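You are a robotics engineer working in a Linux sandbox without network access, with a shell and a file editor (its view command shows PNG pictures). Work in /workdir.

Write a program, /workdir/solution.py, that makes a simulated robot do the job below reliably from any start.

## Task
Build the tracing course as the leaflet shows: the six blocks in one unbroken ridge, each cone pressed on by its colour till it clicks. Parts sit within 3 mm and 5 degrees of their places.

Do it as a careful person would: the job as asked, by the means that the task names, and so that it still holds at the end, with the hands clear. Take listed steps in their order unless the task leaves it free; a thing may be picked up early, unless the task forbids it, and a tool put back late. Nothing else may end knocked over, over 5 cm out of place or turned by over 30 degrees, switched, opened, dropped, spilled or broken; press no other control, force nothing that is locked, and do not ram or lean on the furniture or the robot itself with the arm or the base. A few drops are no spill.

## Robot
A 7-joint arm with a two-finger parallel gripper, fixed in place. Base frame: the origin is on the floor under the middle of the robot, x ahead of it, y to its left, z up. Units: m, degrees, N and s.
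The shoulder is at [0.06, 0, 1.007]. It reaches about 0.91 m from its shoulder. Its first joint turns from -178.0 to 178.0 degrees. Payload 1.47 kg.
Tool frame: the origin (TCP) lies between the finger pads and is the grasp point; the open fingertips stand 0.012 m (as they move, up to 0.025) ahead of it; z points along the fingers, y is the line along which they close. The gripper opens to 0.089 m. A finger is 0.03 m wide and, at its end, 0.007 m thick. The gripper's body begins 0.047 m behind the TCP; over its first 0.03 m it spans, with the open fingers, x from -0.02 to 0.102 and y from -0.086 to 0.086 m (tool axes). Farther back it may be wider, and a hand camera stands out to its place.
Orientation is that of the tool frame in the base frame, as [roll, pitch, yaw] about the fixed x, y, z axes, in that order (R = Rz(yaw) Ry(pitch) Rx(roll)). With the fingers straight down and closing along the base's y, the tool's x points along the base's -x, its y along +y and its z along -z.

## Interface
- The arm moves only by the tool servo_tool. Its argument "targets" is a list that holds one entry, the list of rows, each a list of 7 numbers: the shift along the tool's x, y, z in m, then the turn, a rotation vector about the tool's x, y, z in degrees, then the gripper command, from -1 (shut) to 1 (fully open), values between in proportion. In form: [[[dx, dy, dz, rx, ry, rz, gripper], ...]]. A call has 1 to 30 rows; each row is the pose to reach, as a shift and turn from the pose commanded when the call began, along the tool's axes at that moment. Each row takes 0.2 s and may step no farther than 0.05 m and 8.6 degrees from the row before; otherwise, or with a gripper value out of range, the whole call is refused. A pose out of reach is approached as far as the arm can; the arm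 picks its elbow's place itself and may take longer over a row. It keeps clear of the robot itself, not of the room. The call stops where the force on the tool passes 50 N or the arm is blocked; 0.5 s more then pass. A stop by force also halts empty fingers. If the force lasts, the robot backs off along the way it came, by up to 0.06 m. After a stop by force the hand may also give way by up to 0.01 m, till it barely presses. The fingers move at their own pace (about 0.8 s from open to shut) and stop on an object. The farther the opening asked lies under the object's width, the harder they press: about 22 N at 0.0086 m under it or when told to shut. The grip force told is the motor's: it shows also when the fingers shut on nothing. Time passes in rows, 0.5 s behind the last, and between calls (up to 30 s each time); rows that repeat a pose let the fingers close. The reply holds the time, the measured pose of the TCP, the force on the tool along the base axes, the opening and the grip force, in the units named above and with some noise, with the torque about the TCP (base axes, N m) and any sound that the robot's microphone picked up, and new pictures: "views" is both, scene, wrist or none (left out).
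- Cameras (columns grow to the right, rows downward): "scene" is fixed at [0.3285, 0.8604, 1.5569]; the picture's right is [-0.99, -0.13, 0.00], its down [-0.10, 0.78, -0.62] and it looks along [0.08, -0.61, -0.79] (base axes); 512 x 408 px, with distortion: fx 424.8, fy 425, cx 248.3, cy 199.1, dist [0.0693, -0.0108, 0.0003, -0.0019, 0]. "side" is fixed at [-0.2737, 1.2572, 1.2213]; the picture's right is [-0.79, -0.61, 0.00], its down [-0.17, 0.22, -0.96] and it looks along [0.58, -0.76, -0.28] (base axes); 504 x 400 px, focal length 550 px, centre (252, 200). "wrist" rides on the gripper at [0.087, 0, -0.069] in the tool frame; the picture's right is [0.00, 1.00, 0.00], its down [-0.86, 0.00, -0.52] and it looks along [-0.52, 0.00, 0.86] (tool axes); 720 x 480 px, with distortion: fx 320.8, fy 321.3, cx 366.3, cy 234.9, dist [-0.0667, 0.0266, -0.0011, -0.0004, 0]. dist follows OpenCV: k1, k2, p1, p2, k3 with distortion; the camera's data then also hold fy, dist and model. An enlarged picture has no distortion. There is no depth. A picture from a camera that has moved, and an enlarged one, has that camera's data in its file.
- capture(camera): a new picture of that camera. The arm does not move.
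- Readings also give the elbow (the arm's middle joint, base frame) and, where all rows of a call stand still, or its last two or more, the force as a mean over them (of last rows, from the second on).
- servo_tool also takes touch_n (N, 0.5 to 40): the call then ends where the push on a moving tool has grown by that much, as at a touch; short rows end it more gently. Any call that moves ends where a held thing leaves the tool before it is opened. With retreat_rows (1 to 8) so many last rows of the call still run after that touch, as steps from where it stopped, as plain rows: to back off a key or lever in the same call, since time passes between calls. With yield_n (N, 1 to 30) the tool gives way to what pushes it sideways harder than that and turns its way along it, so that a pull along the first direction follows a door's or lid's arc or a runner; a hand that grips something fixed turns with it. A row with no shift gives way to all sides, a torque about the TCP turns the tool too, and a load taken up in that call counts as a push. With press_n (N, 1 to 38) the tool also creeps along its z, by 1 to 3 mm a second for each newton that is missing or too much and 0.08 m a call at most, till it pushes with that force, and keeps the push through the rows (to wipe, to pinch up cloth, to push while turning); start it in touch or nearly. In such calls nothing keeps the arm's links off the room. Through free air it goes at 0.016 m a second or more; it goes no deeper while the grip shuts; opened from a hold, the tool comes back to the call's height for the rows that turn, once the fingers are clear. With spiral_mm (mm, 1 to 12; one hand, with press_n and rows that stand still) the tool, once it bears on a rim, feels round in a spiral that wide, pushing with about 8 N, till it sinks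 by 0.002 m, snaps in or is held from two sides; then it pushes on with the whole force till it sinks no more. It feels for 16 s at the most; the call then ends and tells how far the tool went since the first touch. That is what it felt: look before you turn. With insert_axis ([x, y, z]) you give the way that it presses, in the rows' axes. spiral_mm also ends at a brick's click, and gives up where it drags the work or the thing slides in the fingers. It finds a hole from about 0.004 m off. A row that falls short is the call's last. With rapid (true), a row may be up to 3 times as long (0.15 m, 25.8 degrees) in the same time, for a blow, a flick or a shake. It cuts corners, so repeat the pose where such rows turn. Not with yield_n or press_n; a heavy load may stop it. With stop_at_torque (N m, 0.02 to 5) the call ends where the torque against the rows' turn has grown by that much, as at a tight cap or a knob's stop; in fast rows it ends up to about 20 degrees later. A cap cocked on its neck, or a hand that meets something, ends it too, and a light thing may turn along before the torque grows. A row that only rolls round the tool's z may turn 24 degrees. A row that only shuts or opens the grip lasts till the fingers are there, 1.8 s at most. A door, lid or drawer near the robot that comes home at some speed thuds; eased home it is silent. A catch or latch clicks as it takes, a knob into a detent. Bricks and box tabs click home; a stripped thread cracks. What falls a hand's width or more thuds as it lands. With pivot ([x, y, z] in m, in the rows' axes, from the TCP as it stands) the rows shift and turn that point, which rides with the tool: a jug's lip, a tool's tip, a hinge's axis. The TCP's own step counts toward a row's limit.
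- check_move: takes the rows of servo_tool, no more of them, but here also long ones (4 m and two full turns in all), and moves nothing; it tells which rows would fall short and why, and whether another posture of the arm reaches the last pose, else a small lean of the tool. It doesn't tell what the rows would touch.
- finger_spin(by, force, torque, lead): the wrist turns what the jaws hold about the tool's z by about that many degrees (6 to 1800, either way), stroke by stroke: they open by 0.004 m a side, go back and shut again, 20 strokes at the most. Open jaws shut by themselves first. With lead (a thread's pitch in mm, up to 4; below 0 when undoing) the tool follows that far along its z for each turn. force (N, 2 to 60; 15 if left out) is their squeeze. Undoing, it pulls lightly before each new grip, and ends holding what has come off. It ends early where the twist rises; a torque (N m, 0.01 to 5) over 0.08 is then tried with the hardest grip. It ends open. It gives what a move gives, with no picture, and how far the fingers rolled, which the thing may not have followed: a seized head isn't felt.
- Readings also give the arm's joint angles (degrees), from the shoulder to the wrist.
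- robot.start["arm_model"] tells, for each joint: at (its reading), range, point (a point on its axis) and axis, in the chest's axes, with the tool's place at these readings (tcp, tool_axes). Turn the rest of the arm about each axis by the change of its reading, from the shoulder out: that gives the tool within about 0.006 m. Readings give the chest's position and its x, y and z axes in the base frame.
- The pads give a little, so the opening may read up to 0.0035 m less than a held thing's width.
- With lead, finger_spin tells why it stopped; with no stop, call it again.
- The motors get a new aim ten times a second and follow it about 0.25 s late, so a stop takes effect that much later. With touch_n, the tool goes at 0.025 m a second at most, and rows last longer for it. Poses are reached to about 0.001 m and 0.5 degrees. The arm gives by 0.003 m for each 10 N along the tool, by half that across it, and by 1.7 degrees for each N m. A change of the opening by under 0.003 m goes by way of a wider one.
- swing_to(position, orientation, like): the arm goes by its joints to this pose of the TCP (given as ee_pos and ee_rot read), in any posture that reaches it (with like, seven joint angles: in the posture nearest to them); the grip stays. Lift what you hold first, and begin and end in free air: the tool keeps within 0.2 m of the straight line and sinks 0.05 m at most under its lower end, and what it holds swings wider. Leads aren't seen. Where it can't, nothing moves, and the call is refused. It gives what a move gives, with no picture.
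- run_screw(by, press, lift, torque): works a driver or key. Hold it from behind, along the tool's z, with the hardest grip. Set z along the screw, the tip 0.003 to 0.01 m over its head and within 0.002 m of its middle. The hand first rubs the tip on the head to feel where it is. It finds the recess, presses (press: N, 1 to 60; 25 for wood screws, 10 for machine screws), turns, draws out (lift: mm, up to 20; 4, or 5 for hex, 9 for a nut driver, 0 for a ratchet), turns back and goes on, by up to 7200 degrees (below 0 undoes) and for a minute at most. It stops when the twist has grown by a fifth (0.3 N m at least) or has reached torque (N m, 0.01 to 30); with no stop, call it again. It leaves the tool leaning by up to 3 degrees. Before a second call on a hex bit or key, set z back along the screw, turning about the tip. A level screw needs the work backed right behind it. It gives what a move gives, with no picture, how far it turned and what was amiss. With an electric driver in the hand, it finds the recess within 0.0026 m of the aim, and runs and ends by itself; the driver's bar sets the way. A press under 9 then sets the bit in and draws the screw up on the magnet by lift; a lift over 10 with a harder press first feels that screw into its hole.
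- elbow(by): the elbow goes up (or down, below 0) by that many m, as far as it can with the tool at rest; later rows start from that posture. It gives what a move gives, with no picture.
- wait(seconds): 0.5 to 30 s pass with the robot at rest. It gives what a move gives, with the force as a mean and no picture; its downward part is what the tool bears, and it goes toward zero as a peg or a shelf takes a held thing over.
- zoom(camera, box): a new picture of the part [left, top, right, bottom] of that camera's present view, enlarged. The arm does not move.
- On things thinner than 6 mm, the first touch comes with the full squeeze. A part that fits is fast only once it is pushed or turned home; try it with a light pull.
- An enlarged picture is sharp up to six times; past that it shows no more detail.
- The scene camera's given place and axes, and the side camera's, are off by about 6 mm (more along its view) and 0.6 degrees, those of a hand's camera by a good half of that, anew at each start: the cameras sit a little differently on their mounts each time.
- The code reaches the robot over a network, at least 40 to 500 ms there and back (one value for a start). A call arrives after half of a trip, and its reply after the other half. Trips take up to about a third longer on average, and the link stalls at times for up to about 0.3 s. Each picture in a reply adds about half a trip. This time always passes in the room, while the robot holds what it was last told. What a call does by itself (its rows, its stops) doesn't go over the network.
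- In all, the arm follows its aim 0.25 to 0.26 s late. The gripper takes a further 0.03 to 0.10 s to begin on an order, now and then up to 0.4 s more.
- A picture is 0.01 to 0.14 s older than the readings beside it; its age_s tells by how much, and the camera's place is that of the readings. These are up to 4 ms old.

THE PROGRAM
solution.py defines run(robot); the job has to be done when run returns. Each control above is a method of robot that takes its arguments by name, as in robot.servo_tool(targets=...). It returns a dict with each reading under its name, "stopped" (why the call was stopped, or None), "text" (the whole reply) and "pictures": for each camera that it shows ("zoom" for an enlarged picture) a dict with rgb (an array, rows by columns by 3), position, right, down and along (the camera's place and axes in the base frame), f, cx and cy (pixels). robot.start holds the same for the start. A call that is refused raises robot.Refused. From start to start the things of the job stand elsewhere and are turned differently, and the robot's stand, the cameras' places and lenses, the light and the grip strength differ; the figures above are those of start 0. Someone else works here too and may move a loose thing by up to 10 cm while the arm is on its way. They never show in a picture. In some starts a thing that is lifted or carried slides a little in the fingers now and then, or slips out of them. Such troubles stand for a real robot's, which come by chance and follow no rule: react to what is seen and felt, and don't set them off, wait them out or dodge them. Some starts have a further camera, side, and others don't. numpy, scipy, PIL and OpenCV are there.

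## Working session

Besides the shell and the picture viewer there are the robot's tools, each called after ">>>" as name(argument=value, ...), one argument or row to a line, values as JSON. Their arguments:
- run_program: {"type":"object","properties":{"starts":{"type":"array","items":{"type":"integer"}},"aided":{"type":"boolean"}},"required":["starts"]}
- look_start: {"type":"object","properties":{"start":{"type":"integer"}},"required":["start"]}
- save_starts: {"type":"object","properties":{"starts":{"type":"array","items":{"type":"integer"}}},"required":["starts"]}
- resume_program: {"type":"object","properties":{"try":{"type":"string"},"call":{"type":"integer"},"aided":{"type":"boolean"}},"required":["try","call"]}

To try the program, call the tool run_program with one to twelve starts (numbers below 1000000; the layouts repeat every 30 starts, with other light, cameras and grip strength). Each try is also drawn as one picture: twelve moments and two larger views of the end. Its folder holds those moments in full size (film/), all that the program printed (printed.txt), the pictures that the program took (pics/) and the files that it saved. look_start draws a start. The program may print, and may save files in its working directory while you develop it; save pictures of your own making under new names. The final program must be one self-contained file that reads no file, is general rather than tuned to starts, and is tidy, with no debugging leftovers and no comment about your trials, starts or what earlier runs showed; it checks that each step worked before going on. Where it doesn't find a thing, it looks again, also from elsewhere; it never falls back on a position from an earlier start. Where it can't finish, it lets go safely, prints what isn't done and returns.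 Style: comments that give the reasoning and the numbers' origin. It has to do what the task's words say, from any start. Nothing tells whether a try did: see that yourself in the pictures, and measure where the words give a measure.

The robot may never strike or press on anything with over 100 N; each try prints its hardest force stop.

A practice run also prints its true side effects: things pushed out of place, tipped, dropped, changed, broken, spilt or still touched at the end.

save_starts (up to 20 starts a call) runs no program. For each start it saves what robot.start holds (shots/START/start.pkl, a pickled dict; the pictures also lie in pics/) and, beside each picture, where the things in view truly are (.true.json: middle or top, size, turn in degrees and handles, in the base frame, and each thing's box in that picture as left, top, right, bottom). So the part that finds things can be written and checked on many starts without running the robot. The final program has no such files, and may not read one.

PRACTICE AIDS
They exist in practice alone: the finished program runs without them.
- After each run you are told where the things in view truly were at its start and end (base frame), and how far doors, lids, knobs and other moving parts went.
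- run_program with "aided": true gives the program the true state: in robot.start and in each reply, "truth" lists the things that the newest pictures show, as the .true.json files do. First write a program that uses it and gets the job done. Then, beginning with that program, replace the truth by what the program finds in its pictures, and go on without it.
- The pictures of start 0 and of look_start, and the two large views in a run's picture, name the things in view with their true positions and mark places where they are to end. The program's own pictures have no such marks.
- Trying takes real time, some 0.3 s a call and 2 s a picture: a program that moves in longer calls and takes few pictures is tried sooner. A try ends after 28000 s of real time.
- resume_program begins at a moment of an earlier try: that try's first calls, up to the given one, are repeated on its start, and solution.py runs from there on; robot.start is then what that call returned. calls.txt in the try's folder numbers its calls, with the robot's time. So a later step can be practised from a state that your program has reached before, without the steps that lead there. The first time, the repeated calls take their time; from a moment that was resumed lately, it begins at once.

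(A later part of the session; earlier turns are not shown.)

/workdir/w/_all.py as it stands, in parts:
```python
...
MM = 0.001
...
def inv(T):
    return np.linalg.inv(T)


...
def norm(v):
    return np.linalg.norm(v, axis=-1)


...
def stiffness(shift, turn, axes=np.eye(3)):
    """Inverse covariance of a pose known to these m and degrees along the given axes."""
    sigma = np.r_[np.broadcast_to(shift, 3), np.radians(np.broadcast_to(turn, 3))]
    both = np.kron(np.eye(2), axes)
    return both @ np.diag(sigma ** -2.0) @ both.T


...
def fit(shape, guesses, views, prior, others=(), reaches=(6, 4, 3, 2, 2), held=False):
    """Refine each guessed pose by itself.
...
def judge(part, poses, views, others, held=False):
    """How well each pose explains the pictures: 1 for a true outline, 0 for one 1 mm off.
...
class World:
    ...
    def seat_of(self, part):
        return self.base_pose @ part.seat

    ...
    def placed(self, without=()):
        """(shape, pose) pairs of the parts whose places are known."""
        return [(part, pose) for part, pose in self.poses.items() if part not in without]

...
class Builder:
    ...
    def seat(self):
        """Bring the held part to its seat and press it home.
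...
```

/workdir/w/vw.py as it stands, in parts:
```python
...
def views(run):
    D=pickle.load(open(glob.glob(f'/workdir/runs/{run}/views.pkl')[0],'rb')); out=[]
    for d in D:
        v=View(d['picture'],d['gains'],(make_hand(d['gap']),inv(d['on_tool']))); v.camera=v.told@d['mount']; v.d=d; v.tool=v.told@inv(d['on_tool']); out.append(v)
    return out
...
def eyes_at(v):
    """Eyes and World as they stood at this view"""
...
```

```bash
cd /workdir && cat src/a_head.py src/c2_fit.py src/c3_find.py src/f_world.py
```

```text
"""Build the tracing course: six blocks in the leaflet's order, then the two cones.

The hand camera surveys the bench and known shapes are fitted to its pictures; the
same fit calibrates the camera's mount. Every part is then taken with a grasp that a
collision and reach search allows, stood upright first if need be, measured in the
fingers, and pressed onto its tenon or pin. Lengths are in m, angles in degrees.
"""
import itertools
import re
from contextlib import suppress
from dataclasses import dataclass
from functools import cached_property, lru_cache

import cv2
import numpy as np
from scipy import ndimage
from scipy.linalg import block_diag
from scipy.optimize import linear_sum_assignment
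from scipy.spatial import ConvexHull, cKDTree
from scipy.spatial.transform import Rotation

MM = 0.001
X, Y, Z = np.eye(3)


class Trouble(Exception):
    """A step did not work; the caller looks again and tries anew."""


# ---------------------------------------------------------------- rigid motions

def frame(R=np.eye(3), p=(0, 0, 0)):
    """4x4 pose(s) from rotation(s) and position(s)."""
    R, p = np.asarray(R, float), np.asarray(p, float)
    T = np.zeros(np.broadcast_shapes(R.shape[:-2], p.shape[:-1]) + (4, 4))
    T[..., :3, :3], T[..., :3, 3], T[..., 3, 3] = R, p, 1
    return T


def rot(vector):
    """Rotation matrix (or matrices) of rotation vector(s) in degrees."""
    vector = np.asarray(vector, float)
    R = Rotation.from_rotvec(vector.reshape(-1, 3), degrees=True).as_matrix()
    return R.reshape(vector.shape[:-1] + (3, 3))


def rotvec(R):
    """Rotation vector(s) in degrees of rotation matrix (or matrices)."""
    vector = Rotation.from_matrix(R.reshape(-1, 3, 3)).as_rotvec(degrees=True)
    return vector.reshape(R.shape[:-2] + (3,))


def inv(T):
    return np.linalg.inv(T)


def apply(T, points):
    """Points (n, 3) moved by pose(s) T."""
    return points @ np.swapaxes(T[..., :3, :3], -1, -2) + T[..., None, :3, 3]


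def shifted(T, shift):
    return frame(T[..., :3, :3], T[..., :3, 3] + shift)


def nudged(T, step):
    """T shifted by step[:3] and turned about its own origin by step[3:] (radians)."""
    return frame(rot(np.degrees(step[..., 3:])) @ T[..., :3, :3], T[..., :3, 3] + step[..., :3])


def norm(v):
    return np.linalg.norm(v, axis=-1)


def unit(v):
    return v / np.maximum(norm(v), 1e-12)[..., None]


def angle(a, b):
    return np.degrees(np.arccos(np.clip(np.sum(unit(a) * unit(b), -1), -1, 1)))


def swing(a, b):
    """The smallest rotation that takes direction a to direction b."""
    return rot(unit(np.cross(a, b)) * np.asarray(angle(a, b))[..., None])


def flat(x, y, z, yaw):
    return frame(rot(np.multiply.outer(yaw, Z)), np.stack(np.broadcast_arrays(x, y, z), -1))


def grid(*axes):
    return np.stack(np.meshgrid(*axes, indexing='ij'), -1).reshape(-1, len(axes))



# ---------------------------------------------------------------- fitting shapes to pictures

def hidden(shape, points, eyes, margin):
    """Which points have the shape, grown by margin, between them and their eye."""
    hit = np.zeros(len(points), bool)
    for planes in shape.planes:
        height = points @ planes[:, :3].T + planes[:, 3] - margin
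        rate = (eyes - points) @ planes[:, :3].T + 1e-12
        crossing = -height / rate
        hit |= (np.where(rate < 0, crossing, 0).max(1).clip(0)
                < np.where(rate > 0, crossing, 1).min(1))
    return hit


def behind_hand(view, points, held):
    """Which points the hand hides. A held part touches the pads; all else keeps 2 mm off."""
    hit = np.zeros(len(points), bool)
    for hand, pose in view.fingers():
        hit |= hidden(hand, apply(inv(pose), points), apply(inv(pose), view.camera[None, :3, 3]),
                      (-0.8 if held else 2) * MM)
    return hit


def edges_facing(view, edges, poses):
    """Indices (pose, edge) of the edges that would show, and the eye in each pose's frame."""
    eyes = apply(inv(poses), view.camera[None, :3, 3])
    facing, away = (eyes[:, 0] @ edges[:, k].T - np.sum(edges[:, 0] * edges[:, k], 1) for k in (3, 4))
    which, edge = np.nonzero((facing > 0) & (away < 0))
    return which, edge, eyes[which, 0]


def measure(view, shape, poses, reach, covered, held=False, lines=False):
    """Look for the shape's edges within reach pixels of where the poses put them.

    For each edge point in sight: its pose's index, the offset in pixels, how clear
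    the edge is (0 to 1), and the offset's derivatives by the pose and by the camera.
    """
    edges = np.concatenate([shape.edges, shape.stripes]) if lines else shape.edges
    which, edge, eyes = edges_facing(view, edges, poses)
    rows = edges[edge]
    arm, tangent, out = np.einsum('nab,nkb->kna', poses[which, :3, :3], rows[:, :3])
    points = arm + poses[which, :3, 3]
    pixels = view.project(points)
    keep = view.contains(pixels, reach + 3) & (sample(covered, pixels) == 0)
    keep[keep] = ~hidden(shape, rows[keep, 0], eyes[keep], -0.4 * MM)
    keep[keep] = ~behind_hand(view, points[keep], held)
    which, rows, arm, tangent, out, points, pixels = (
        a[keep] for a in (which, rows, arm, tangent, out, points, pixels))

    slopes = (view.project(points[:, None] + 0.1 * MM * np.eye(3)) - pixels[:, None]) / (0.1 * MM)
    along = unit(np.einsum('na,nab->nb', tangent, slopes))
    across = along @ [[0, 1], [-1, 0]]
    across *= np.sign(np.einsum('na,nab,nb->n', out, slopes, across))[:, None]
    steps = np.arange(-reach - 2, reach + 3.0)
    spots = pixels[:, None] + steps[:, None] * across[:, None]
    colours = sum(sample(view.rgb, spots + side * along[:, None]) for side in (-0.7, 0.7)) / 2
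    if held:                # in the pads' shade a part is nearly black: compare by ratio
        colours, rows[:, 5] = 100 * np.log(colours + 10), ANY
    change = (colours[:, :-2] - colours[:, 2:]) / 2
    fall = np.where(rows[:, 5].any(1)[:, None], np.einsum('nkc,nc->nk', change, rows[:, 5]),
                    norm(change))
    peaks = (fall[:, 1:-1] >= fall[:, :-2]) & (fall[:, 1:-1] > fall[:, 2:])
    merit = peaks * fall[:, 1:-1] / (1 + (steps[2:-2] / reach) ** 2)
    at, n = merit.argmax(1), np.arange(len(fall))
    a, b, c = fall[n, at], fall[n, at + 1], fall[n, at + 2]
    offset = steps[2:-2][at] + 0.5 * (c - a) / np.maximum(2 * b - a - c, 1e-3)
    # Grain and wood figure fall by under 4 levels a pixel, true edges by 16 and more.
    clear = np.where(merit[n, at] > 0, np.clip((b - 4) / 12, 0, 1), 0)
    by_shift = np.einsum('nab,nb->na', slopes, across)
    turned = by_shift @ view.camera[:3, :3]
    return (which, np.clip(offset, -reach - 1, reach + 1), clear,
            np.c_[by_shift, np.cross(arm, by_shift)],
            -np.c_[turned, np.cross(view.local(points), turned)])


def weights(offset, clear, reach):
    """Tukey-like weights for an edge noise of 0.5 px; far edges belong to other things."""
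    return clear / (1 + (offset / (0.5 * reach)) ** 2) ** 2 / 0.5 ** 2


def stiffness(shift, turn, axes=np.eye(3)):
    """Inverse covariance of a pose known to these m and degrees along the given axes."""
    sigma = np.r_[np.broadcast_to(shift, 3), np.radians(np.broadcast_to(turn, 3))]
    both = np.kron(np.eye(2), axes)
    return both @ np.diag(sigma ** -2.0) @ both.T


def departure(poses, origins):
    turn = rotvec(poses[..., :3, :3] @ np.swapaxes(origins[..., :3, :3], -1, -2))
    return np.concatenate([poses[..., :3, 3] - origins[..., :3, 3], np.radians(turn)], -1)


def fit(shape, guesses, views, prior, others=(), reaches=(6, 4, 3, 2, 2), held=False):
    """Refine each guessed pose by itself.

    Edges that run into the other (shape, pose) pairs in a picture are left out.
    """
    poses = guesses = np.reshape(guesses, (-1, 4, 4))
    covers = [np.float32(view.cover(others, 1)) for view in views]
    for reach in reaches:
        found = [measure(view, shape, poses, reach, covered, held, True)
                 for view, covered in zip(views, covers)]
        which, offset, clear, J = (np.concatenate(a) for a in list(zip(*found))[:4])
        pick = np.equal.outer(np.arange(len(poses)), which)
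        weighted = J * weights(offset, clear, reach)[:, None]
        normal = (pick @ (weighted[:, :, None] * J[:, None]).reshape(-1, 36)).reshape(-1, 6, 6)
        pull = pick @ (weighted * offset[:, None]) - departure(poses, guesses) @ prior
        poses = nudged(poses, np.linalg.solve(normal + prior, pull[..., None])[..., 0])
    return poses


def calibrate(things, views, mount, reaches):
    """Fit the poses of still things and the hand camera's true mount together.

    things: (shape, pose, prior) triples. The mount is the true camera in the frame
    of the told one. Gives it and the poses, and sets the views' cameras.
    """
    origins = np.array([pose for _, pose, _ in things] + [np.eye(4)])
    poses = np.concatenate([origins[:-1], [mount]])
    # The camera's told place is off by some 4 mm, more along its view, and 0.4 degrees.
    priors = [prior for *_, prior in things] + [stiffness([4 * MM, 4 * MM, 8 * MM], 0.5)]
    for reach in reaches:
        normal = block_diag(*priors)
        pull = -normal @ departure(poses, origins).ravel()
        for view, (i, (shape, *_)) in itertools.product(views, enumerate(things)):
            view.camera = view.told @ poses[-1]
            _, offset, clear, J, by_camera = measure(view, shape, poses[i:i + 1], reach, view.cover(()))
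            J = np.c_[J, by_camera @ np.kron(np.eye(2), poses[-1, :3, :3].T)]
            weighted = J.T * weights(offset, clear, reach)
            at = np.r_[6 * i:6 * i + 6, -6:0]
            normal[np.ix_(at, at)] += weighted @ J
            pull[at] += weighted @ offset
        poses = nudged(poses, np.linalg.solve(normal, pull).reshape(-1, 6))
    for view in views:
        view.camera = view.told @ poses[-1]
    return poses[-1], poses[:-1]


# ---------------------------------------------------------------- finding the parts

def filled(mask):
    """A colour mask with the black line and the dark socket filled in."""
    closed = cv2.morphologyEx(np.uint8(mask), cv2.MORPH_CLOSE, np.ones((5, 5), np.uint8))
    return ndimage.binary_fill_holes(closed)


def carve(views, colour, points, doubtful):
    """Those of the points that no picture shows in another colour, and two in this one.

    Glare says nothing; nor do the hand and the doubtful (shape, pose) pairs, which bear
    that colour too.
    """
    hits = np.zeros(len(points))
    for view in views:
        mask = filled(view.masks[colour])
        silent = view.cover(view.fingers(), 10) | np.where(mask, view.cover(doubtful, 2), view.glare)
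        if colour != 'orange':      # a cone may be hidden behind a block
            silent |= filled(view.masks['orange'])
        vote = sample(np.where(silent, 0, np.where(mask, 1, -1)), view.project(points))
        points, hits = points[vote > -0.5], (hits + (vote > 0.5))[vote > -0.5]
    return points[hits >= 2]


def lumps(points, radius, count):
    """The middles of the densest clusters of points, seen from above."""
    middles = []
    while len(points) > 12 and len(middles) < count:
        tree = cKDTree(points[:, :2])
        middle = tree.data[tree.query_ball_point(tree.data, 0.8 * radius, return_length=True).argmax()]
        for _ in range(4):
            middle = tree.data[norm(tree.data - middle) < 1.2 * radius].mean(0)
        middles.append(middle)
        points = points[norm(tree.data - middle) > 1.5 * radius]
    return middles


def outline_distance(view, colour):
    """For each pixel, how far off the outline of that colour is; nan where the hand is."""
    mask = np.uint8(filled(view.masks[colour]))
    distance = sum(cv2.distanceTransform(m, cv2.DIST_L2, 3) for m in (mask, 1 - mask))
    return np.where(view.cover(view.fingers(), 6), np.nan, distance).astype(np.float32)


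FLAT = np.eye(4)[None]
# A part that leans on something: a fit finds it from within some 10 degrees.
ASLANT = frame(rot([lean * rot(way * Z) @ X for lean, count in ((0, 1), (15, 6), (30, 12))
                    for way in np.arange(count) * 360 / count]))


def likely_poses(part, spots, leans, views, distances):
    """Of all ways to lie at the spots, those that best meet the colour's outlines."""
    turns = flat(0, 0, 0, np.arange(0, 360, 15.0))
    poses = (leans[:, None, None] @ turns @ part.rests[:, None]).reshape(-1, 4, 4)
    feet = np.c_[apply(poses, part.centre[None])[:, 0, :2], apply(poses, part.corners)[..., 2].min(1)]
    poses = np.concatenate([shifted(poses, spot - feet) for spot in spots])
    total, seen = np.zeros((2, len(poses)))
    for view, distance in zip(views, distances):
        which, edge, _ = edges_facing(view, part.edges[::2], poses)
        points = part.edges[::2][edge, 0]
        points = np.einsum('nab,nb->na', poses[which, :3, :3], points) + poses[which, :3, 3]
        miss = sample(distance, view.project(points), np.nan)
        known = np.isfinite(miss)
        total += np.bincount(which[known], np.minimum(miss[known], 5), len(poses))
        seen += np.bincount(which[known], minlength=len(poses))
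    miss = ((total + 15) / (seen + 3)).reshape(-1, len(turns))
    dips = np.flatnonzero((miss <= np.roll(miss, 1, 1)) & (miss <= np.roll(miss, -1, 1)))
    return poses[dips[np.argsort(miss.ravel()[dips])[:15 + len(leans)]]]


def judge(part, poses, views, others, held=False):
    """How well each pose explains the pictures: 1 for a true outline, 0 for one 1 mm off.

    A black line where one is due adds up to 1 more, and its lack takes that much off.
    """
    total, seen = np.zeros((2, len(poses)))
    for view in views:
        covered = np.float32(view.cover(others, 1))
        which, offset, clear, J, _ = measure(view, part, poses, 4, covered, held)
        miss = offset / np.maximum(1, norm(J[:, :3]) * MM)      # in mm, or pixels if coarser
        total += np.bincount(which, clear * (1 - np.minimum(miss ** 2, 4)) - (1 - clear), len(poses))
        seen += np.bincount(which, minlength=len(poses))

        eyes = apply(inv(poses), view.camera[None, :3, 3])
        which, at = np.nonzero(np.sum(unit(eyes - part.line[:, 0]) * part.line[:, 1], -1) > 0.25)
        points = apply(poses[which], part.line[at, :1] + np.outer([0, -4, 4], Y * MM))
        pixels = view.project(points)
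        keep = (view.contains(pixels[:, 0], 4) & ~hidden(part, part.line[at, 0], eyes[which, 0], -0.4 * MM)
                & (sample(covered, pixels[:, 0]) == 0) & ~behind_hand(view, points[:, 0], held))
        red = sample(view.rgb, pixels[keep])[..., 0] + 1
        # Blurred in a far picture, the line is still a third darker than the ridge.
        dark = np.clip(3 * (1 - red[:, 0] / red[:, 1:].min(1)), 0, 1)
        total += np.bincount(which[keep], 4 * (2 * dark - 1), len(poses))
    return total / (seen + 10)


LOOSE = stiffness(4 * MM, 8)        # lets a fit find a part that leans on something


def read_lump(part, spots, leans, views, distances, others):
    """The part's best poses at these spots, and their scores, the best first."""
    poses = likely_poses(part, spots, leans, views, distances)
    for reaches in (6, 4, 3), (3, 2, 2):
        poses = fit(part, poses, views, LOOSE, others, reaches)
    scores = judge(part, poses, views, others)
    scores[norm(apply(poses, part.centre[None])[:, 0, :2] - spots[0][:2]) > 16 * MM] = -9
    return poses[np.argsort(-scores)], -np.sort(-scores)


def identify(parts, lumps, leans, views, others):
    """Give each of the like-coloured parts the lump and pose that it fits best.

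    lumps: for each, its spot on every level that it may lie on. Returns for each part
    found its pose, its score, and its lead over the best other reading of that lump.
    """
    if not lumps:
        return {}
    distances = [outline_distance(view, parts[0].colour) for view in views]
    readings = [[read_lump(part, spots, leans, views, distances, others) for spots in lumps]
                for part in parts]
    table = np.array([[scores[0] for _, scores in row] for row in readings])
    found = {}
    for i, j in zip(*linear_sum_assignment(table, maximize=True)):
        poses, scores = readings[i][j]
        rivals = [*np.delete(table[:, j], i), *scores[apart(parts[i], poses, poses[0]) > 8 * MM], -1]
        found[parts[i]] = poses[0], scores[0], scores[0] - max(rivals)
    return found


def find_parts(world, views, leans):
    """Look for the parts whose places are not known, within 0.42 m of the board's middle."""
    ticks = np.arange(-0.42, 0.42, 4 * MM)
    points = grid(ticks, ticks, np.arange(6, 50, 6) * MM) + [*world.board_pose[:2, 3], world.bench]
    found = {}
    for colour in 'orange', 'green', 'red':
        parts = [part for part in world.parts if part.colour == colour and part not in world.poses]
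        if parts:
            middles = lumps(carve(views, colour, points, world.coloured()), 20 * MM, len(parts) + 3)
            spots = [[np.r_[middle, level] for level in world.levels(middle)] for middle in middles]
            found.update(identify(parts, spots, leans, views, world.placed()))
    return found


def apart(part, poses, pose):
    """How far the farthest corner lies from where it would at the other pose."""
    points = Z * [[0], [CONE_HEIGHT]] if part.is_cone else part.corners
    return norm(apply(poses, points) - apply(pose, points)).max(-1)


def lies_flat(part, pose):
    """Whether the part lies on one of its sides; a fit tells its tilt to 2 degrees."""
    if part.is_cone:
        return abs((angle(pose[:3, 2], Z) + 45) % 90 - 45) < 5
    return angle(part.rests[:, 2, :3], pose[2, :3]).min() < 5


def settled(part, pose):
    """The pose made exactly level if the part lies on one of its sides.

    A cone's spin does not show: it is chosen so that its y is level.
    """
    R = pose[:3, :3]
    if part.is_cone:
        y = unit(np.cross(R[:, 2], -Z + 1e-6 * X))
        R = np.c_[np.cross(y, R[:, 2]), y, R[:, 2]]
    if lies_flat(part, pose):
        ups = part.rests[:, 2, :3] @ R.T
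        R = swing(ups[ups[:, 2].argmax()], Z) @ R
    return frame(R, apply(pose, part.centre[None])[0] - R @ part.centre)


# ---------------------------------------------------------------- what is where

BENCH_GUESS = 0.74      # a usual bench height, to begin the search from


class World:
    """The things on the bench, as last seen."""

    def __init__(self, shoulder):
        self.shoulder = shoulder
        self.parts, self.base, self.patches = make_parts(), make_base(), make_patches()
        self.board, self.leaflet = make_board(), make_leaflet()
        self.bench = BENCH_GUESS
        self.board_pose = self.base_pose = self.leaflet_pose = None
        self.poses, self.seated, self.clicked = {}, set(), set()

    def floor(self):
        """The height for crossing the bench; over the leaflet's top till that is found."""
        return self.bench + (OVER_ALL if self.leaflet_pose is None else TRAVEL)

    def seat_of(self, part):
        return self.base_pose @ part.seat

    def note(self, part, pose):
        """Record where a part is seen. In its seat it has 0.4 mm of play; the task allows 3."""
        self.seated.discard(part)
        self.poses[part] = settled(part, pose)
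        if apart(part, pose, self.seat_of(part)) < 2.5 * MM and (part in self.clicked or not part.is_cone):
            self.seated.add(part)
            self.poses[part] = self.seat_of(part)

    def move_base(self, pose):
        self.base_pose = pose
        self.poses.update({part: self.seat_of(part) for part in self.seated})

    def course(self, without=()):
        return make_course(self.base, tuple(part for part in self.parts
                                            if part in self.seated and part not in without))

    def loose(self):
        return [part for part in self.parts if part not in self.seated]

    def placed(self, without=()):
        """(shape, pose) pairs of the parts whose places are known."""
        return [(part, pose) for part, pose in self.poses.items() if part not in without]

    def coloured(self):
        """(shape, pose) pairs of all that is known to bear the parts' colours."""
        return [(self.leaflet, self.leaflet_pose), (self.patches, self.base_pose), *self.placed()]

    def levels(self, spot):
        """The heights that a part's lowest corner may rest at, near this spot."""
        levels = []
        for pose, size in ((self.base_pose, [BASE_LENGTH, BASE_WIDTH]),
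                           (self.board_pose, [BOARD_LENGTH, BOARD_WIDTH])):
            x, y, _ = apply(inv(pose), np.array([[*spot, pose[2, 3]]]))[0]
            outside = (abs(np.array([x, y])) - np.divide(size, 2)).max()
            if outside < 5 * MM:
                levels.append(apply(pose, np.array([[x, y, 0]]))[0, 2])
            if outside < -15 * MM:
                return levels
        return levels + [self.bench]

    def terrain(self, without=()):
        fixtures = [(self.board, self.board_pose), (self.base, self.base_pose),
                    (self.leaflet, self.leaflet_pose)]
        things = [thing for thing in fixtures if thing[1] is not None] + self.placed(without)
        return Terrain(things, self.bench, self.shoulder)

    def free_spots(self, part, count=4):
        """Spots on the board with room round them, those at an easy reach first."""
        ticks = [np.arange(-size / 2 + 35 * MM, size / 2 - 34 * MM, 10 * MM)
                 for size in (BOARD_LENGTH, BOARD_WIDTH)]
        spots = apply(self.board_pose, grid(*ticks, [0]))
        beside = abs(apply(inv(self.base_pose), spots)[:, :2]) - [BASE_LENGTH / 2, BASE_WIDTH / 2]
        room = norm(np.maximum(beside, 0))
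        for other, pose in self.placed([part]):
            room = np.minimum(room, norm(spots[:, None, :2] - apply(pose, other.corners)[:, :2]).min(1))
        merit = np.minimum(room, 70 * MM) - 0.2 * abs(norm(spots[:, :2] - self.shoulder[:2]) - 0.47)
        merit[room < 40 * MM] = -np.inf
        chosen = []
        while len(chosen) < count and merit.max() > -np.inf:
            chosen.append(spots[merit.argmax()])
            merit[norm(spots - chosen[-1]) < 60 * MM] = -np.inf
        return chosen
```

```bash
cd /workdir && cat w/t26.py w/t31.py w/vw.py w/dev_tail.py w/lg.sh; ls runs; cat mk.sh
```

```text
from vw import *
rng=np.random.default_rng(1)
G=Eyes.base_pose.__globals__; J=G['judge']; cap={}
def spy(part,poses,views,others,held=False):
    s=J(part,poses,views,others,held); cap['p']=poses.copy(); cap['s']=s.copy(); return s
G['judge']=spy; G['PLAUSIBLE']=-9
for run in sys.argv[1:]:
    V=views(run); T=[];W=[]
    for i,v in enumerate(V):
        if not v.d['held']: continue
        e,w,P=eyes_at(v); c=P[v.d['held'][0]]; pose=v.tool@v.d['held'][1]
        if norm((pose-w.seat_of(c))[:2,3])>.01: continue
        true=w.base_pose.copy(); e.base_pose(v,c,pose); T.append(cap['s'].max())
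        for k in range(3):
            a=rng.uniform(0,6.28); r=rng.uniform(.01,.1)
            w.move_base(flat(r*np.cos(a),r*np.sin(a),0,0)@true@flat(0,0,0,rng.uniform(-10,10))); b=e.base_pose(v,c,pose)
            if apart(BASE,b,true)>3*MM: W.append(cap['s'].max())
    print(run,'true',np.sort(T)[:4].round(2),'wrong',np.sort(W)[::-1][:5].round(2),np.median(W).round(2))
from vw import *
G=Eyes.base_pose.__globals__; J=G['judge']; cap={}
def spy(part,poses,views,others,held=False):
    s=J(part,poses,views,others,held); cap['p']=poses.copy(); cap['s']=s.copy(); cap['o']=others; cap['c']=part; return s
G['judge']=spy
V=views(sys.argv[1]); ims=[]
for i in map(int,sys.argv[2:]):
    v=V[i]; e,w,P=eyes_at(v); c=P[v.d['held'][0]]; b0=w.base_pose.copy(); h=e.held_pose(c,v.d['held'][1],v); e.base_pose(v,c,v.tool@h)
    print(i,cap['s'],[(inv(b0)@p)[:3,3]*1e3 for p in cap['p']],J(cap['c'],b0[None],[v],cap['o']),b0[:3,3],v.d['truth']['course base']['centre'])
    ims+=[edgeimg(v,cap['c'],T,cap['o'],scale=2)[440:920,540:940] for T in (b0,*cap['p'])]
montage(ims,3,'m.png')
from lib import *
def views(run):
    D=pickle.load(open(glob.glob(f'/workdir/runs/{run}/views.pkl')[0],'rb')); out=[]
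    for d in D:
        v=View(d['picture'],d['gains'],(make_hand(d['gap']),inv(d['on_tool']))); v.camera=v.told@d['mount']; v.d=d; v.tool=v.told@inv(d['on_tool']); out.append(v)
    return out
PARTS={p.name:p for p in make_parts()}; BASE=make_base()
def things(v):
    t=[(PARTS[n],T) for n,T in v.d['poses'].items()]
    if v.d['held']: t.append((PARTS[v.d['held'][0]],v.tool@v.d['held'][1]))
    if v.d['fixtures'][1] is not None: t.append((BASE,v.d['fixtures'][1]))
    return t
if __name__=='__main__':
    V=views(sys.argv[1]); ims=[]
    mode=sys.argv[2]
    for i in map(int,sys.argv[3:]):
        if mode=='full': ims.append(draw(V[i],things(V[i])))
        else: ims.append(draw(V[i],things(V[i]),3,(290,190,440,350)))
    montage(ims,2 if mode=='full' else 3,'m.png')
def edgeimg(v,shape,pose,others=(),held=False,scale=1.5,lines=False):
    """edges coloured: green good, yellow unclear, red off"""
    import lib
    got={}
    orig=v.project
    cov=np.float32(v.cover(others,1))
    calls=[]
    v.project=lambda p:(calls.append(p),orig(p))[1]
    which,off,clear,J,_=measure(v,shape,pose[None],4,cov,held,lines)
    del v.project
    P=calls[-1][:,0]-[1e-4,0,0]; px=v.project(P); miss=off/np.maximum(1,norm(J[:,:3])*MM)
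    s=clear*(1-np.minimum(miss**2,4))-(1-clear)
    im=cv2.resize(np.uint8(np.clip(v.rgb/255,0,1)**.7*255),None,fx=scale,fy=scale,interpolation=cv2.INTER_CUBIC)
    for p,c,m in zip((px+.5)*scale-.5,clear,miss):
        col=(255,255,0) if c<.5 else (0,255,0) if abs(m)<.7 else (255,0,0) if m>0 else (0,0,255)
        cv2.circle(im,(int(round(p[0])),int(round(p[1]))),2,col,-1)
    return im
def eyes_at(v):
    """Eyes and World as they stood at this view"""
    w=World(np.array([.06,0,1.007])); w.board_pose,w.base_pose,w.leaflet_pose=v.d['fixtures']
    if w.board_pose is not None: w.bench=w.board_pose[2,3]-BOARD_THICK
    for p in w.parts:
        if p.name in v.d['poses']:
            w.poses[p]=v.d['poses'][p.name]
            if np.allclose(w.poses[p],w.seat_of(p)): w.seated.add(p); w.clicked.add(p)
    e=Eyes.__new__(Eyes); e.world=w; e.on_tool=v.d['on_tool']; e.mount=v.d['mount']; e.gains=v.d['gains']; e.oddities=[]
    e.pictures_of=lambda *a: []
    return e,w,{p.name:p for p in w.parts}
def surveys(V):
    g={}
    for i,v in enumerate(V):
        if v.d['gap']<.005: g.setdefault(v.d['t'],[]).append(v)
    return [x for x in g.values() if len(x)>=4]
TN={'green cone':'start cone','red cone':'finish cone'}


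# ==== development logging (not part of the final file)
import pickle, time as _time
np.set_printoptions(precision=1, suppress=True, linewidth=200)
_LOG = []; _S = {'truth': {}, 't': 0.0}
_NAME = {'green cone': 'start cone', 'red cone': 'finish cone'}
def _p(*a): _LOG.append(f"{_S['t']:6.1f} " + ' '.join(str(x) for x in a)); open('log.txt', 'a').write(_LOG[-1] + '\n')
class _Robot:
    def __init__(s, r): s.r = r; s.start = r.start; s.Refused = r.Refused; s.n = 0
    def __getattr__(s, k):
        f = getattr(s.r, k)
        def g(**kw):
            p0 = _S['b'].arm.pose if 'b' in _S else None
            rep = f(**kw); s.n += 1; miss = ''
            if k == 'servo_tool' and not rep['stopped']:
                r = np.array(kw['targets'][0][-1]); T = p0 @ frame(rot(r[3:6]), r[:3])
                R = Rotation.from_euler('xyz', rep['ee_rot'], degrees=True).as_matrix()
                miss = f"L {norm(r[:3]) * 1e3:.0f} {norm(r[3:6]):.0f} miss {(rep['ee_pos'] - T[:3, 3]) * 1e3} {norm(rotvec(R @ T[:3, :3].T)):.1f}"
            _S['t'] = rep.get('time_s', _S['t'])
            for t in rep.get('truth', []): _S['truth'][t['name']] = t
            if k in ('servo_tool', 'swing_to', 'elbow'):
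                o = {a: b for a, b in kw.items() if a not in ('targets', 'position', 'orientation', 'like', 'insert_axis')}
                _p(f'#{s.n}', k[:5], len(kw.get('targets', [[]])[0]), o or '', np.array(rep['ee_pos']) * 1e3, 'F', np.array(rep.get('mean force', rep['contact_force'])), 'gap', rep['finger_gap'], 'q', np.round(rep['joint angles']).astype(int), miss, (rep['stopped'] or '')[:70], rep.get('heard', ''))
            if k == 'check_move' and 'would fall short' in rep: _p('check_move', rep['text'][:300].replace('\n', ' | '))
            return rep
        return g
def _err(part, pose):
    t = _S['truth'].get(_NAME.get(part.name, part.name))
    if not t: return ''
    c = apply(pose, (part.corners.max(0) + part.corners.min(0))[None] / 2)[0]
    return f"err {(c - t['centre']) * 1e3} tilt {angle(pose[:3, 2], Z):.0f}/{t['tilt']}"
def _wrap(cls, name, after):
    f = getattr(cls, name)
    def g(*a, **k):
        r = f(*a, **k); after(r, *a); return r
    setattr(cls, name, g)
_judge = judge
def judge(part, poses, views, others, held=False):
    r = _judge(part, poses, views, others, held); _S['score'] = r.max()
    if len(views) == 1: _p('   judge', getattr(part, 'name', 'base'), len(poses), '%.2f' % r.max())
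    return r
_VIEWS = []
def _keep(r, self, picture):
    _VIEWS.append(dict(picture=picture, gap=self.arm.gap, gains=self.gains, mount=self.mount, on_tool=self.on_tool, t=_S['t'], truth=dict(_S['truth']),
                       poses={p.name: T for p, T in self.world.poses.items()}, fixtures=(self.world.board_pose, self.world.base_pose, self.world.leaflet_pose),
                       held=None if _S['b'].held is None else (_S['b'].step.part.name, _S['b'].held)))
    _p('   view', len(_VIEWS) - 1)
_wrap(Eyes, 'view', _keep)
_wrap(Eyes, 'confirm', lambda r, s, part, pose, view: _p('   confirm', part.name, 'moved', (r[:3, 3] - pose[:3, 3]) * 1e3, rotvec(r[:3, :3] @ pose[:3, :3].T), _err(part, r)))
_wrap(Eyes, 'held_pose', lambda r, s, part, g, view: _p('   held', None if r is None else ((r[:3, 3] - g[:3, 3]) * 1e3, rotvec(r[:3, :3] @ g[:3, :3].T), _err(part, s.arm.pose @ r))))
_wrap(Eyes, 'base_pose', lambda r, s, view, part, pose: _p('   base', (inv(s.world.base_pose) @ r)[:3, 3] * 1e3, rotvec((inv(s.world.base_pose) @ r)[:3, :3])))
_wrap(Eyes, 'survey', lambda r, s: [_p('   survey', p.name, p in s.world.seated, _err(p, s.world.poses[p]) if p in s.world.poses else 'MISSING') for p in s.world.parts])
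_find = find_parts
def find_parts(world, views, leans):
    t = _time.process_time(); r = _find(world, views, leans)
    _p('   find', len(views), {p.name[:4]: (round(float(a), 2), round(float(b), 2)) for p, (_, a, b) in r.items()}, 'cpu %.0f' % (_time.process_time() - t)); return r
_next = next_step
def next_step(world, arm, part):
    s = _next(world, arm, part); tl = lambda T: int(round(angle(T[:3, 2], -Z) * (1 if T[2, 0] > 0 else -1)))
    _p('STEP', s.part.name, 'seat' if s.is_seat else 'park', tl(s.start @ s.grasp), tl(s.end @ s.grasp), round(s.width * 1e3)); return s
def _ins(r, s, place):
    e = inv(place) @ s.arm.pose @ s.held
    _p('   insert', r, 'rel', e[:3, 3] * 1e3, rotvec(e[:3, :3])); _S.setdefault('ins', []).append(np.round(np.r_[(inv(s.world.base_pose)[:3, :3] @ place[:3, :3] @ e[:3, 3])] * 1e3, 1).tolist())
_wrap(Builder, 'insert', _ins)
_init = Builder.__init__
def _i(s, r): _init(s, r); _S['b'] = s
Builder.__init__ = _i
_ti = Trouble.__init__
def _t(s, *a): _ti(s, *a); _p('TROUBLE', *a)
Trouble.__init__ = _t
_run = run
MOST_ROUNDS = 8
def run(robot):
    try: _run(_Robot(robot))
    finally:
        pickle.dump(_VIEWS, open('views.pkl', 'wb'))
        print('t', _S['t'], 'cpu %.0f' % _time.process_time(), 'steps', _S['b'].steps)
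#!/bin/bash
# lg.sh run [from to] : compact log
f=/workdir/runs/$1/log.txt
if [ -z "$2" ]; then grep "STEP\|TROUBLE\|insert\|snap\|pop\|thud\|find [0-9]* {'\|MISSING\|check_move" $f | sed -e 's/ q \[[^]]*\]//' -e 's/; the commanded pose[a-z ]*one//' -e 's/; the commanded pose.*is  */ /' -e 's/F \[[^]]*\] gap [0-9.]*//' -e 's/  */ /g' | cut -c1-200
else awk -v a=$2 -v b=$3 '$1>=a && $1<=b' $f | sed -e 's/ q \[[^]]*\]//' -e 's/the force on the tool changed by as much as was ask[ed]*/touch/' -e 's/; the commanded pose.*is  */ /' -e 's/  */ /g' -e 's/array//g' | cut -c1-180; fi
003_start0
004_start0
005_start12
006_start12
007_start12
008_start4
009_start4
010_start0
010_start11
011_start1
011_start11
011_start2
011_start3
011_start4
011_start5
012_start10
012_start12
012_start13
012_start14
012_start15
012_start16
012_start17
012_start18
012_start6
012_start7
012_start8
012_start9
013_start19
013_start20
013_start21
013_start22
013_start23
013_start24
013_start25
013_start26
013_start27
013_start28
013_start29
014_start12
015_start0
015_start12
016_start0
016_start12
016_start2
016_start7
017_start1
017_start11
017_start16
017_start22
017_start23
017_start24
017_start25
017_start4
018_start4
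019_start4
020_start33
020_start34
020_start35
020_start36
020_start38
020_start39
020_start45
020_start49
020_start51
020_start56
021_start40
021_start43
021_start44
021_start46
021_start47
021_start48
021_start49
021_start50
021_start57
021_start58
021_start59
#!/bin/bash
cd /workdir; cat src/*.py > solution.py
[ "$1" = dev ] && cat w/dev_tail.py >> solution.py
python3 -m pyflakes solution.py 2>/dev/null; python3 -m py_compile solution.py; wc -l solution.py
```

```bash
cd /workdir/w && export OMP_NUM_THREADS=1 OPENBLAS_NUM_THREADS=1 && cat lib.py | head -40 && cat > t32.py <<'E'
from vw import *
np.set_printoptions(precision=2,suppress=True,linewidth=200)
rows=[]
for run in sys.argv[1:]:
    try: V=views(run)
    except Exception as ex: continue
    for i,v in enumerate(V):
        if not v.d['held']: continue
        e,w,P=eyes_at(v); c=P[v.d['held'][0]]; pose=v.tool@v.d['held'][1]
        if norm((pose-w.seat_of(c))[:2,3])>.01: continue
        h=(pose-w.seat_of(c))[2,3]
        course, others = w.course([c]), [*w.placed([c, *w.seated]), (c, pose)]
        b0=w.base_pose; R=b0[:3,:3]
        A=fit(course,b0,[v],stiffness([1*MM,1*MM,.2*MM],[.1,.05,.5],R),others,(4,3,2,2))
        B=fit(course,b0,[v],stiffness([5*MM,5*MM,.2*MM],[.1,.05,3],R),others,(12,8,5,3,2,2))
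        C=fit(course,b0,[v],stiffness([5*MM,5*MM,5*MM],[.1,3,3],R),others,(12,8,5,3,2,2))
        Ps=np.concatenate([A,B,C]); s=judge(course,Ps,[v],others)
        at=[(inv(b0)@p@c.seat)[:3,3]*1e3-c.seat[:3,3]*1e3 for p in Ps]
        rows.append((run,i,c.name,h,s,at))
        if norm(at[0]-at[1])>.6 or s[2]-.15>s[:2].max(): print(run,i,c.name,'h %.0f'%(h*1e3),s,*at,flush=True)
pickle.dump(rows,open('t32.pkl','wb')); print(len(rows))
E
time python3 t32.py $(cd ../runs; ls -d 020* 021* 017* 018* 019*)
```

```text
import glob, pickle, json, time, sys, os
_src=''.join(open(f).read() for f in sorted(glob.glob('/workdir/src/*.py')))
open('/workdir/w/_all.py','w').write(_src)
exec(compile(_src,'/workdir/w/_all.py','exec'))
np.set_printoptions(precision=4,suppress=True,linewidth=180)
def montage(ims,cols,name):
    h=max(i.shape[0] for i in ims); w=max(i.shape[1] for i in ims)
    rows=-(-len(ims)//cols); M=np.zeros((rows*h,cols*w,3),np.uint8)
    for k,i in enumerate(ims): M[k//cols*h:k//cols*h+i.shape[0],k%cols*w:k%cols*w+i.shape[1]]=np.clip(i,0,255)
    cv2.imwrite(name,M[...,::-1])
COL=dict(orange=(255,140,0),green=(0,200,0),red=(255,0,0),wood=(120,90,40),blue=(80,140,255),dark=(90,0,120),white=(255,255,255))
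def labelimg(masks):
    im=0
    for k,m in masks.items(): im=im+np.float32(m)[...,None]*np.array(COL[k])
    return np.clip(im,0,255).astype(np.uint8)
def load(i):
    f=[x for x in sorted(glob.glob(f'/workdir/runs/01[0-3]_start{i}/D.pkl'))][-1]
    D=pickle.load(open(f,'rb')); T={}
    for d in D:
        for t in d['truth']: T[t['name']]=t
    gains=white_balance(D[3]['pictures']['wrist']['rgb'])
    views=[]
    for d in D[1:]:
        v=View(d['pictures']['wrist'],gains); v.hand=(make_hand(0.0),inv(v.told)@d['tool']); views.append(v)
    return D,T,views
def draw(view,things,scale=1,box=None,base=None):
    im=np.clip(view.rgb if base is None else base,0,255).astype(np.uint8)
    x0,y0=0,0
    if box is not None:
        x0,y0,x1,y1=[int(b) for b in box]
        im=cv2.copyMakeBorder(im,400,400,400,400,0)[y0+400:y1+400,x0+400:x1+400]
    im=cv2.resize(im,None,fx=scale,fy=scale,interpolation=cv2.INTER_CUBIC)
    for shape,pose in things:
        E=np.concatenate([shape.edges,shape.stripes]); w,e,eyes=edges_facing(view,E,pose[None]); P=E[e,0]
        P=P[~hidden(shape,P,eyes,-0.0004)]
        for p in (view.project(apply(pose,P))-[x0,y0]+0.5)*scale-0.5:
            cv2.circle(im,(int(round(p[0])),int(round(p[1]))),0 if scale<3 else 1,(255,0,255) if not isinstance(shape,Part) else (0,0,255),-1)
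    return im
def yaw(T): return float(np.degrees(np.arctan2(T[1,0],T[0,0])))
def wrap(a,p=360): return (a+p/2)%p-p/2
017_start11 9 ramp block h 29 [0.28 0.55 0.56] [0.23 0.56 0.08] [-1.44  0.56  0.13] [-1.41  0.55  0.06]
017_start11 10 ramp block h 16 [0.47 0.55 0.54] [-0.22  0.49  0.11] [-1.47  0.49  0.11] [-1.43  0.41 -0.25]
017_start11 13 arch block h 55 [0.32 0.52 0.54] [-0.24  0.2   0.77] [-1.5   0.19  0.54] [-1.36  0.2   0.77]
017_start11 14 arch block h 17 [0.56 0.62 0.63] [-0.2   0.32  0.44] [-1.29  0.33  0.41] [-1.25  0.34  0.55]
017_start11 38 green cone h 16 [0.32 0.33 0.51] [0.49 0.93 0.01] [0.51 0.94 0.01] [0.38 0.93 0.07]
017_start16 40 hollow block h 17 [0.48 0.49 0.52] [-0.01 -0.43  0.73] [ 0.   -0.43  1.35] [ 0.06 -0.4   1.99]
017_start22 34 peak block h 60 [0.5  0.5  0.68] [-0.56 -1.12 -0.25] [-0.56 -1.13 -0.26] [-1.25 -1.19  0.31]
017_start22 35 peak block h 16 [0.28 0.27 0.64] [-0.12 -0.12  0.27] [-0.15 -0.13  0.33] [ 0.49 -0.08 -0.83]
017_start23 16 step block h 61 [0.3  0.37 0.39] [-0.55  0.75  0.3 ] [-1.41  0.63 -0.11] [-1.33  0.66  0.37]
017_start4 34 arch block h 53 [0.17 0.19 0.41] [ 0.38  0.53 -0.44] [ 0.39  0.53 -0.43] [-0.2   0.54 -0.49]
020_start36 12 arch block h 53 [0.34 0.36 0.53] [-0.33  0.59 -0.28] [-0.32  0.59 -0.23] [-0.64  0.56 -0.45]
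020_start39 14 step block h 64 [0.22 0.22 0.39] [ 0.03  0.16 -0.15] [ 0.04  0.16 -0.15] [-0.58  0.2  -0.95]
020_start39 15 step block h 15 [0.27 0.26 0.54] [0.06 0.24 0.36] [-0.01  0.24  0.33] [-0.11  0.23  0.51]
020_start39 26 wave block h 69 [0.54 0.55 0.74] [ 1.4  -0.29 -0.2 ] [ 1.41 -0.29 -0.2 ] [ 1.94 -0.08  1.24]
020_start45 11 arch block h 16 [0.84 0.9  0.9 ] [-0.31 -0.74  0.42] [-1.12 -0.74  0.46] [-1.1  -0.74  0.47]
020_start45 36 red cone h 42 [0.66 0.79 0.8 ] [-0.08 -2.02  0.99] [ 0.13 -2.66  1.39] [ 0.65 -2.53  2.17]
020_start51 64 green cone h 15 [0.71 0.7  0.72] [ 0.28 -0.73 -0.03] [ 3.78 -0.68 -0.02] [ 0.56 -0.64 -3.9 ]
020_start51 65 green cone h 17 [0.7  0.72 0.73] [ 0.16 -0.14 -0.02] [ 1.6  -0.1  -0.01] [ 0.07 -0.07 -2.06]
020_start51 66 green cone h 17 [0.71 0.74 0.74] [-0.12  0.15  0.02] [-1.27  0.17  0.01] [ 0.03 -0.    1.81]
020_start51 75 green cone h 16 [0.79 0.43 0.4 ] [-0.29  0.05 -0.07] [-4.01  0.11 -0.15] [-6.37  0.14 -1.1 ]
021_start46 61 green cone h 16 [0.62 0.27 0.25] [-0.73  0.38  0.07] [-7.    0.44 -0.01] [-7.74  0.41 -1.17]
021_start46 62 green cone h 15 [0.56 0.58 0.3 ] [-0.08 -0.04 -0.07] [-1.33  0.13 -0.1 ] [-5.37  0.24 -2.34]
021_start46 63 green cone h 15 [0.57 0.58 0.26] [ 0.14  0.   -0.09] [ 2.45 -0.01 -0.05] [-7.63  0.12 -6.29]
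021_start46 72 green cone h 15 [0.66 0.33 0.3 ] [-0.6 -0.1 -0.1] [-6.92 -0.04 -0.16] [-9.47  0.11 -2.53]
021_start46 73 green cone h 15 [0.52 0.55 0.26] [ 0.19  0.17 -0.07] [ 1.    0.19 -0.06] [-9.04  0.31 -8.14]
021_start46 74 green cone h 16 [0.54 0.73 0.23] [ 0.27  0.07 -0.07] [ 6.68 -0.02  0.03] [-8.   -0.06 -8.41]
021_start47 10 arch block h 70 [0.04 0.09 0.26] [ 0.21 -0.62 -0.62] [ 0.29 -0.67 -0.52] [-0.52 -0.7  -2.6 ]
021_start47 15 step block h 18 [-0.16  0.28  0.34] [-0.48 -0.03  0.22] [-1.16  0.18  1.9 ] [-0.4   0.26  2.83]
021_start50 15 step block h 15 [0.35 0.37 0.34] [-0.47 -0.18  0.08] [-1.27 -0.16 -0.28] [-1.47 -0.08 -0.73]
444
real	1m25.835s
user	1m23.268s
sys	0m2.083s
```

```bash
cd /workdir/w && export OMP_NUM_THREADS=1 OPENBLAS_NUM_THREADS=1 && ./lg.sh 020_start51 | tail -32; ./lg.sh 021_start46 | tail -32; python3 t31.py 020_start51 63 64
```

```text
 148.8 STEP step block park 20 20 22
 199.0 STEP step block park 50 -40 22
 238.1 STEP step block seat 0 1 22
 266.7 insert True rel [-0.8 -0.6 -1.3] [ 0.2 0.1 -0.2]
 269.2 STEP hollow block seat 0 1 22
 287.4 TROUBLE something has been moved
 326.5 find 5 {'step': (0.77, 0.92), 'holl': (1.4, 0.87), 'peak': (1.53, 0.96), 'wave': (1.39, 1.27), 'gree': (0.66, 1.3), 'red ': (0.75, 1.29)} cpu 11
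 360.5 find 8 {'step': (0.79, 1.19)} cpu 5
 360.5 STEP step block park -36 70 34
 398.5 STEP step block seat 0 1 22
 419.0 TROUBLE stopped in row 9: the held thing left the tool
 445.7 find 5 {'step': (1.23, 1.05), 'holl': (1.38, 0.88), 'peak': (1.56, 1.04), 'wave': (1.45, 0.92), 'gree': (0.67, 1.32), 'red ': (0.69, 1.69)} cpu 11
 445.7 STEP step block seat 0 1 22
 492.1 insert True rel [-0.5 -0.4 -1.4] [-0. 0.1 0.2]
 494.9 STEP hollow block seat 0 1 22
 525.5 insert True rel [ 0.5 -0.7 -0.1] [-0. 0.2 0.5]
 528.2 STEP peak block seat 0 1 22
 558.8 insert True rel [ 0.2 -0.1 -0.4] [-0.1 -0.3 0.1]
 561.5 STEP wave block seat 10 11 22
 587.0 insert True rel [ 0.2 -0.5 0.2] [-0.1 -0.4 0.4]
 590.0 STEP green cone seat 20 19 19
 626.4 insert False rel [0.3 1. 0.6] [ 0.5 -0. 0.2]
 641.5 insert False rel [-1. 1.5 0.5] [-0.8 -1. -0.1]
 655.1 insert False rel [1.8 0.8 0.8] [ 0.9 -0.2 -0.3]
 656.7 TROUBLE the green cone does not go home
 693.9 find 5 {'gree': (0.63, 1.38), 'red ': (0.68, 1.28)} cpu 2
 693.9 STEP green cone seat 20 19 19
 737.9 #392 servo 3 {'press_n': 4, 'spiral_mm': 3} [458.6 271. 798. ] stopped in row 3: it sank and bears again, or is held from two sides; snap
 737.9 insert True rel [ 4.1 0.9 -1.2] [-0.1 -0.2 -0. ]
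 740.6 STEP red cone seat 0 1 19
 773.8 #412 servo 20 {'touch_n': 3} [465.5 524.4 797.6] stopped in row 19: the force on the tool changed by as much as was ask snap
 773.8 insert True rel [ 0.4 0.4 -0.9] [ 0.1 0.2 -0. ]
 249.6 find 8 {'holl': (0.21, 0.86)} cpu 4
 249.6 STEP ramp block park -20 70 22
 288.0 STEP ramp block seat 0 0 22
 317.0 insert True rel [ 1. -0.9 1. ] [-0.2 -0.2 -0.1]
 319.8 STEP arch block seat 0 0 22
 347.2 insert True rel [ 0.9 -1.4 1.4] [ 0.1 -0.7 0. ]
 349.9 STEP step block park 0 0 22
 382.5 STEP step block park 50 -40 22
 420.0 STEP step block seat 0 0 22
 451.3 insert True rel [ 0.3 -0.9 -0.2] [ 0.2 -0.1 0.1]
 454.3 STEP hollow block park 0 0 34
 486.2 STEP hollow block park -30 60 34
 524.7 STEP hollow block seat 0 0 22
 559.4 insert True rel [ 0.2 -0.4 0.6] [-0.5 0.1 -0.1]
 562.1 STEP peak block seat 0 0 22
 599.1 insert True rel [ 0.6 -0.6 0.1] [-0.1 -0.5 0.1]
 601.7 STEP wave block seat 0 0 22
 631.9 insert True rel [ 1.8 -0.3 1.8] [ 0.3 0.9 -0.4]
 634.6 STEP green cone seat 20 20 19
 677.6 insert False rel [-6.2 0.9 1. ] [ 0.1 0.8 -0. ]
 690.4 insert False rel [-3.8 -2.3 0.7] [ 0.1 -0. -0.1]
 705.0 insert False rel [-5.1 2.6 1.3] [0.2 0.6 0.1]
 706.6 TROUBLE the green cone does not go home
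 740.3 find 5 {'gree': (0.74, 1.58), 'red ': (0.85, 1.45)} cpu 1
 740.3 STEP green cone seat 20 20 19
 783.3 insert False rel [-4.2 0.6 0. ] [-0.2 0.1 0.1]
 797.1 insert False rel [-4.2 -1.4 -0. ] [ 0.2 0.1 -0.1]
 806.7 #407 servo 3 {'press_n': 4, 'spiral_mm': 3} [468.3 507.1 800.5] stopped in row 3: it sank and bears again, or is held from two sides; snap
 806.7 insert True rel [ 2.3 1.3 -0.3] [ 0.6 -0.4 -0.1]
 809.4 STEP red cone seat 0 0 19
 842.2 #427 servo 3 {'press_n': 4, 'spiral_mm': 3} [459.8 257.1 799.6] stopped in row 3: it sank and bears again, or is held from two sides; snap
 842.2 insert True rel [ 1.2 1.7 -1.7] [ 0.2 0. -0.1]
63 [0.7897 0.7989] [array([ 0.1974, -0.3737,  0.0579]), array([-0.2554, -0.2621,  3.4832])] [0.6955] [0.4619 0.3984 0.7633] [0.462, 0.398, 0.762]
64 [0.7014 0.7177] [array([ 3.7825, -0.7161, -0.0129]), array([ 0.5322, -0.8636, -1.0696])] [0.4067] [0.4619 0.3984 0.7633] [0.462, 0.398, 0.762]
```

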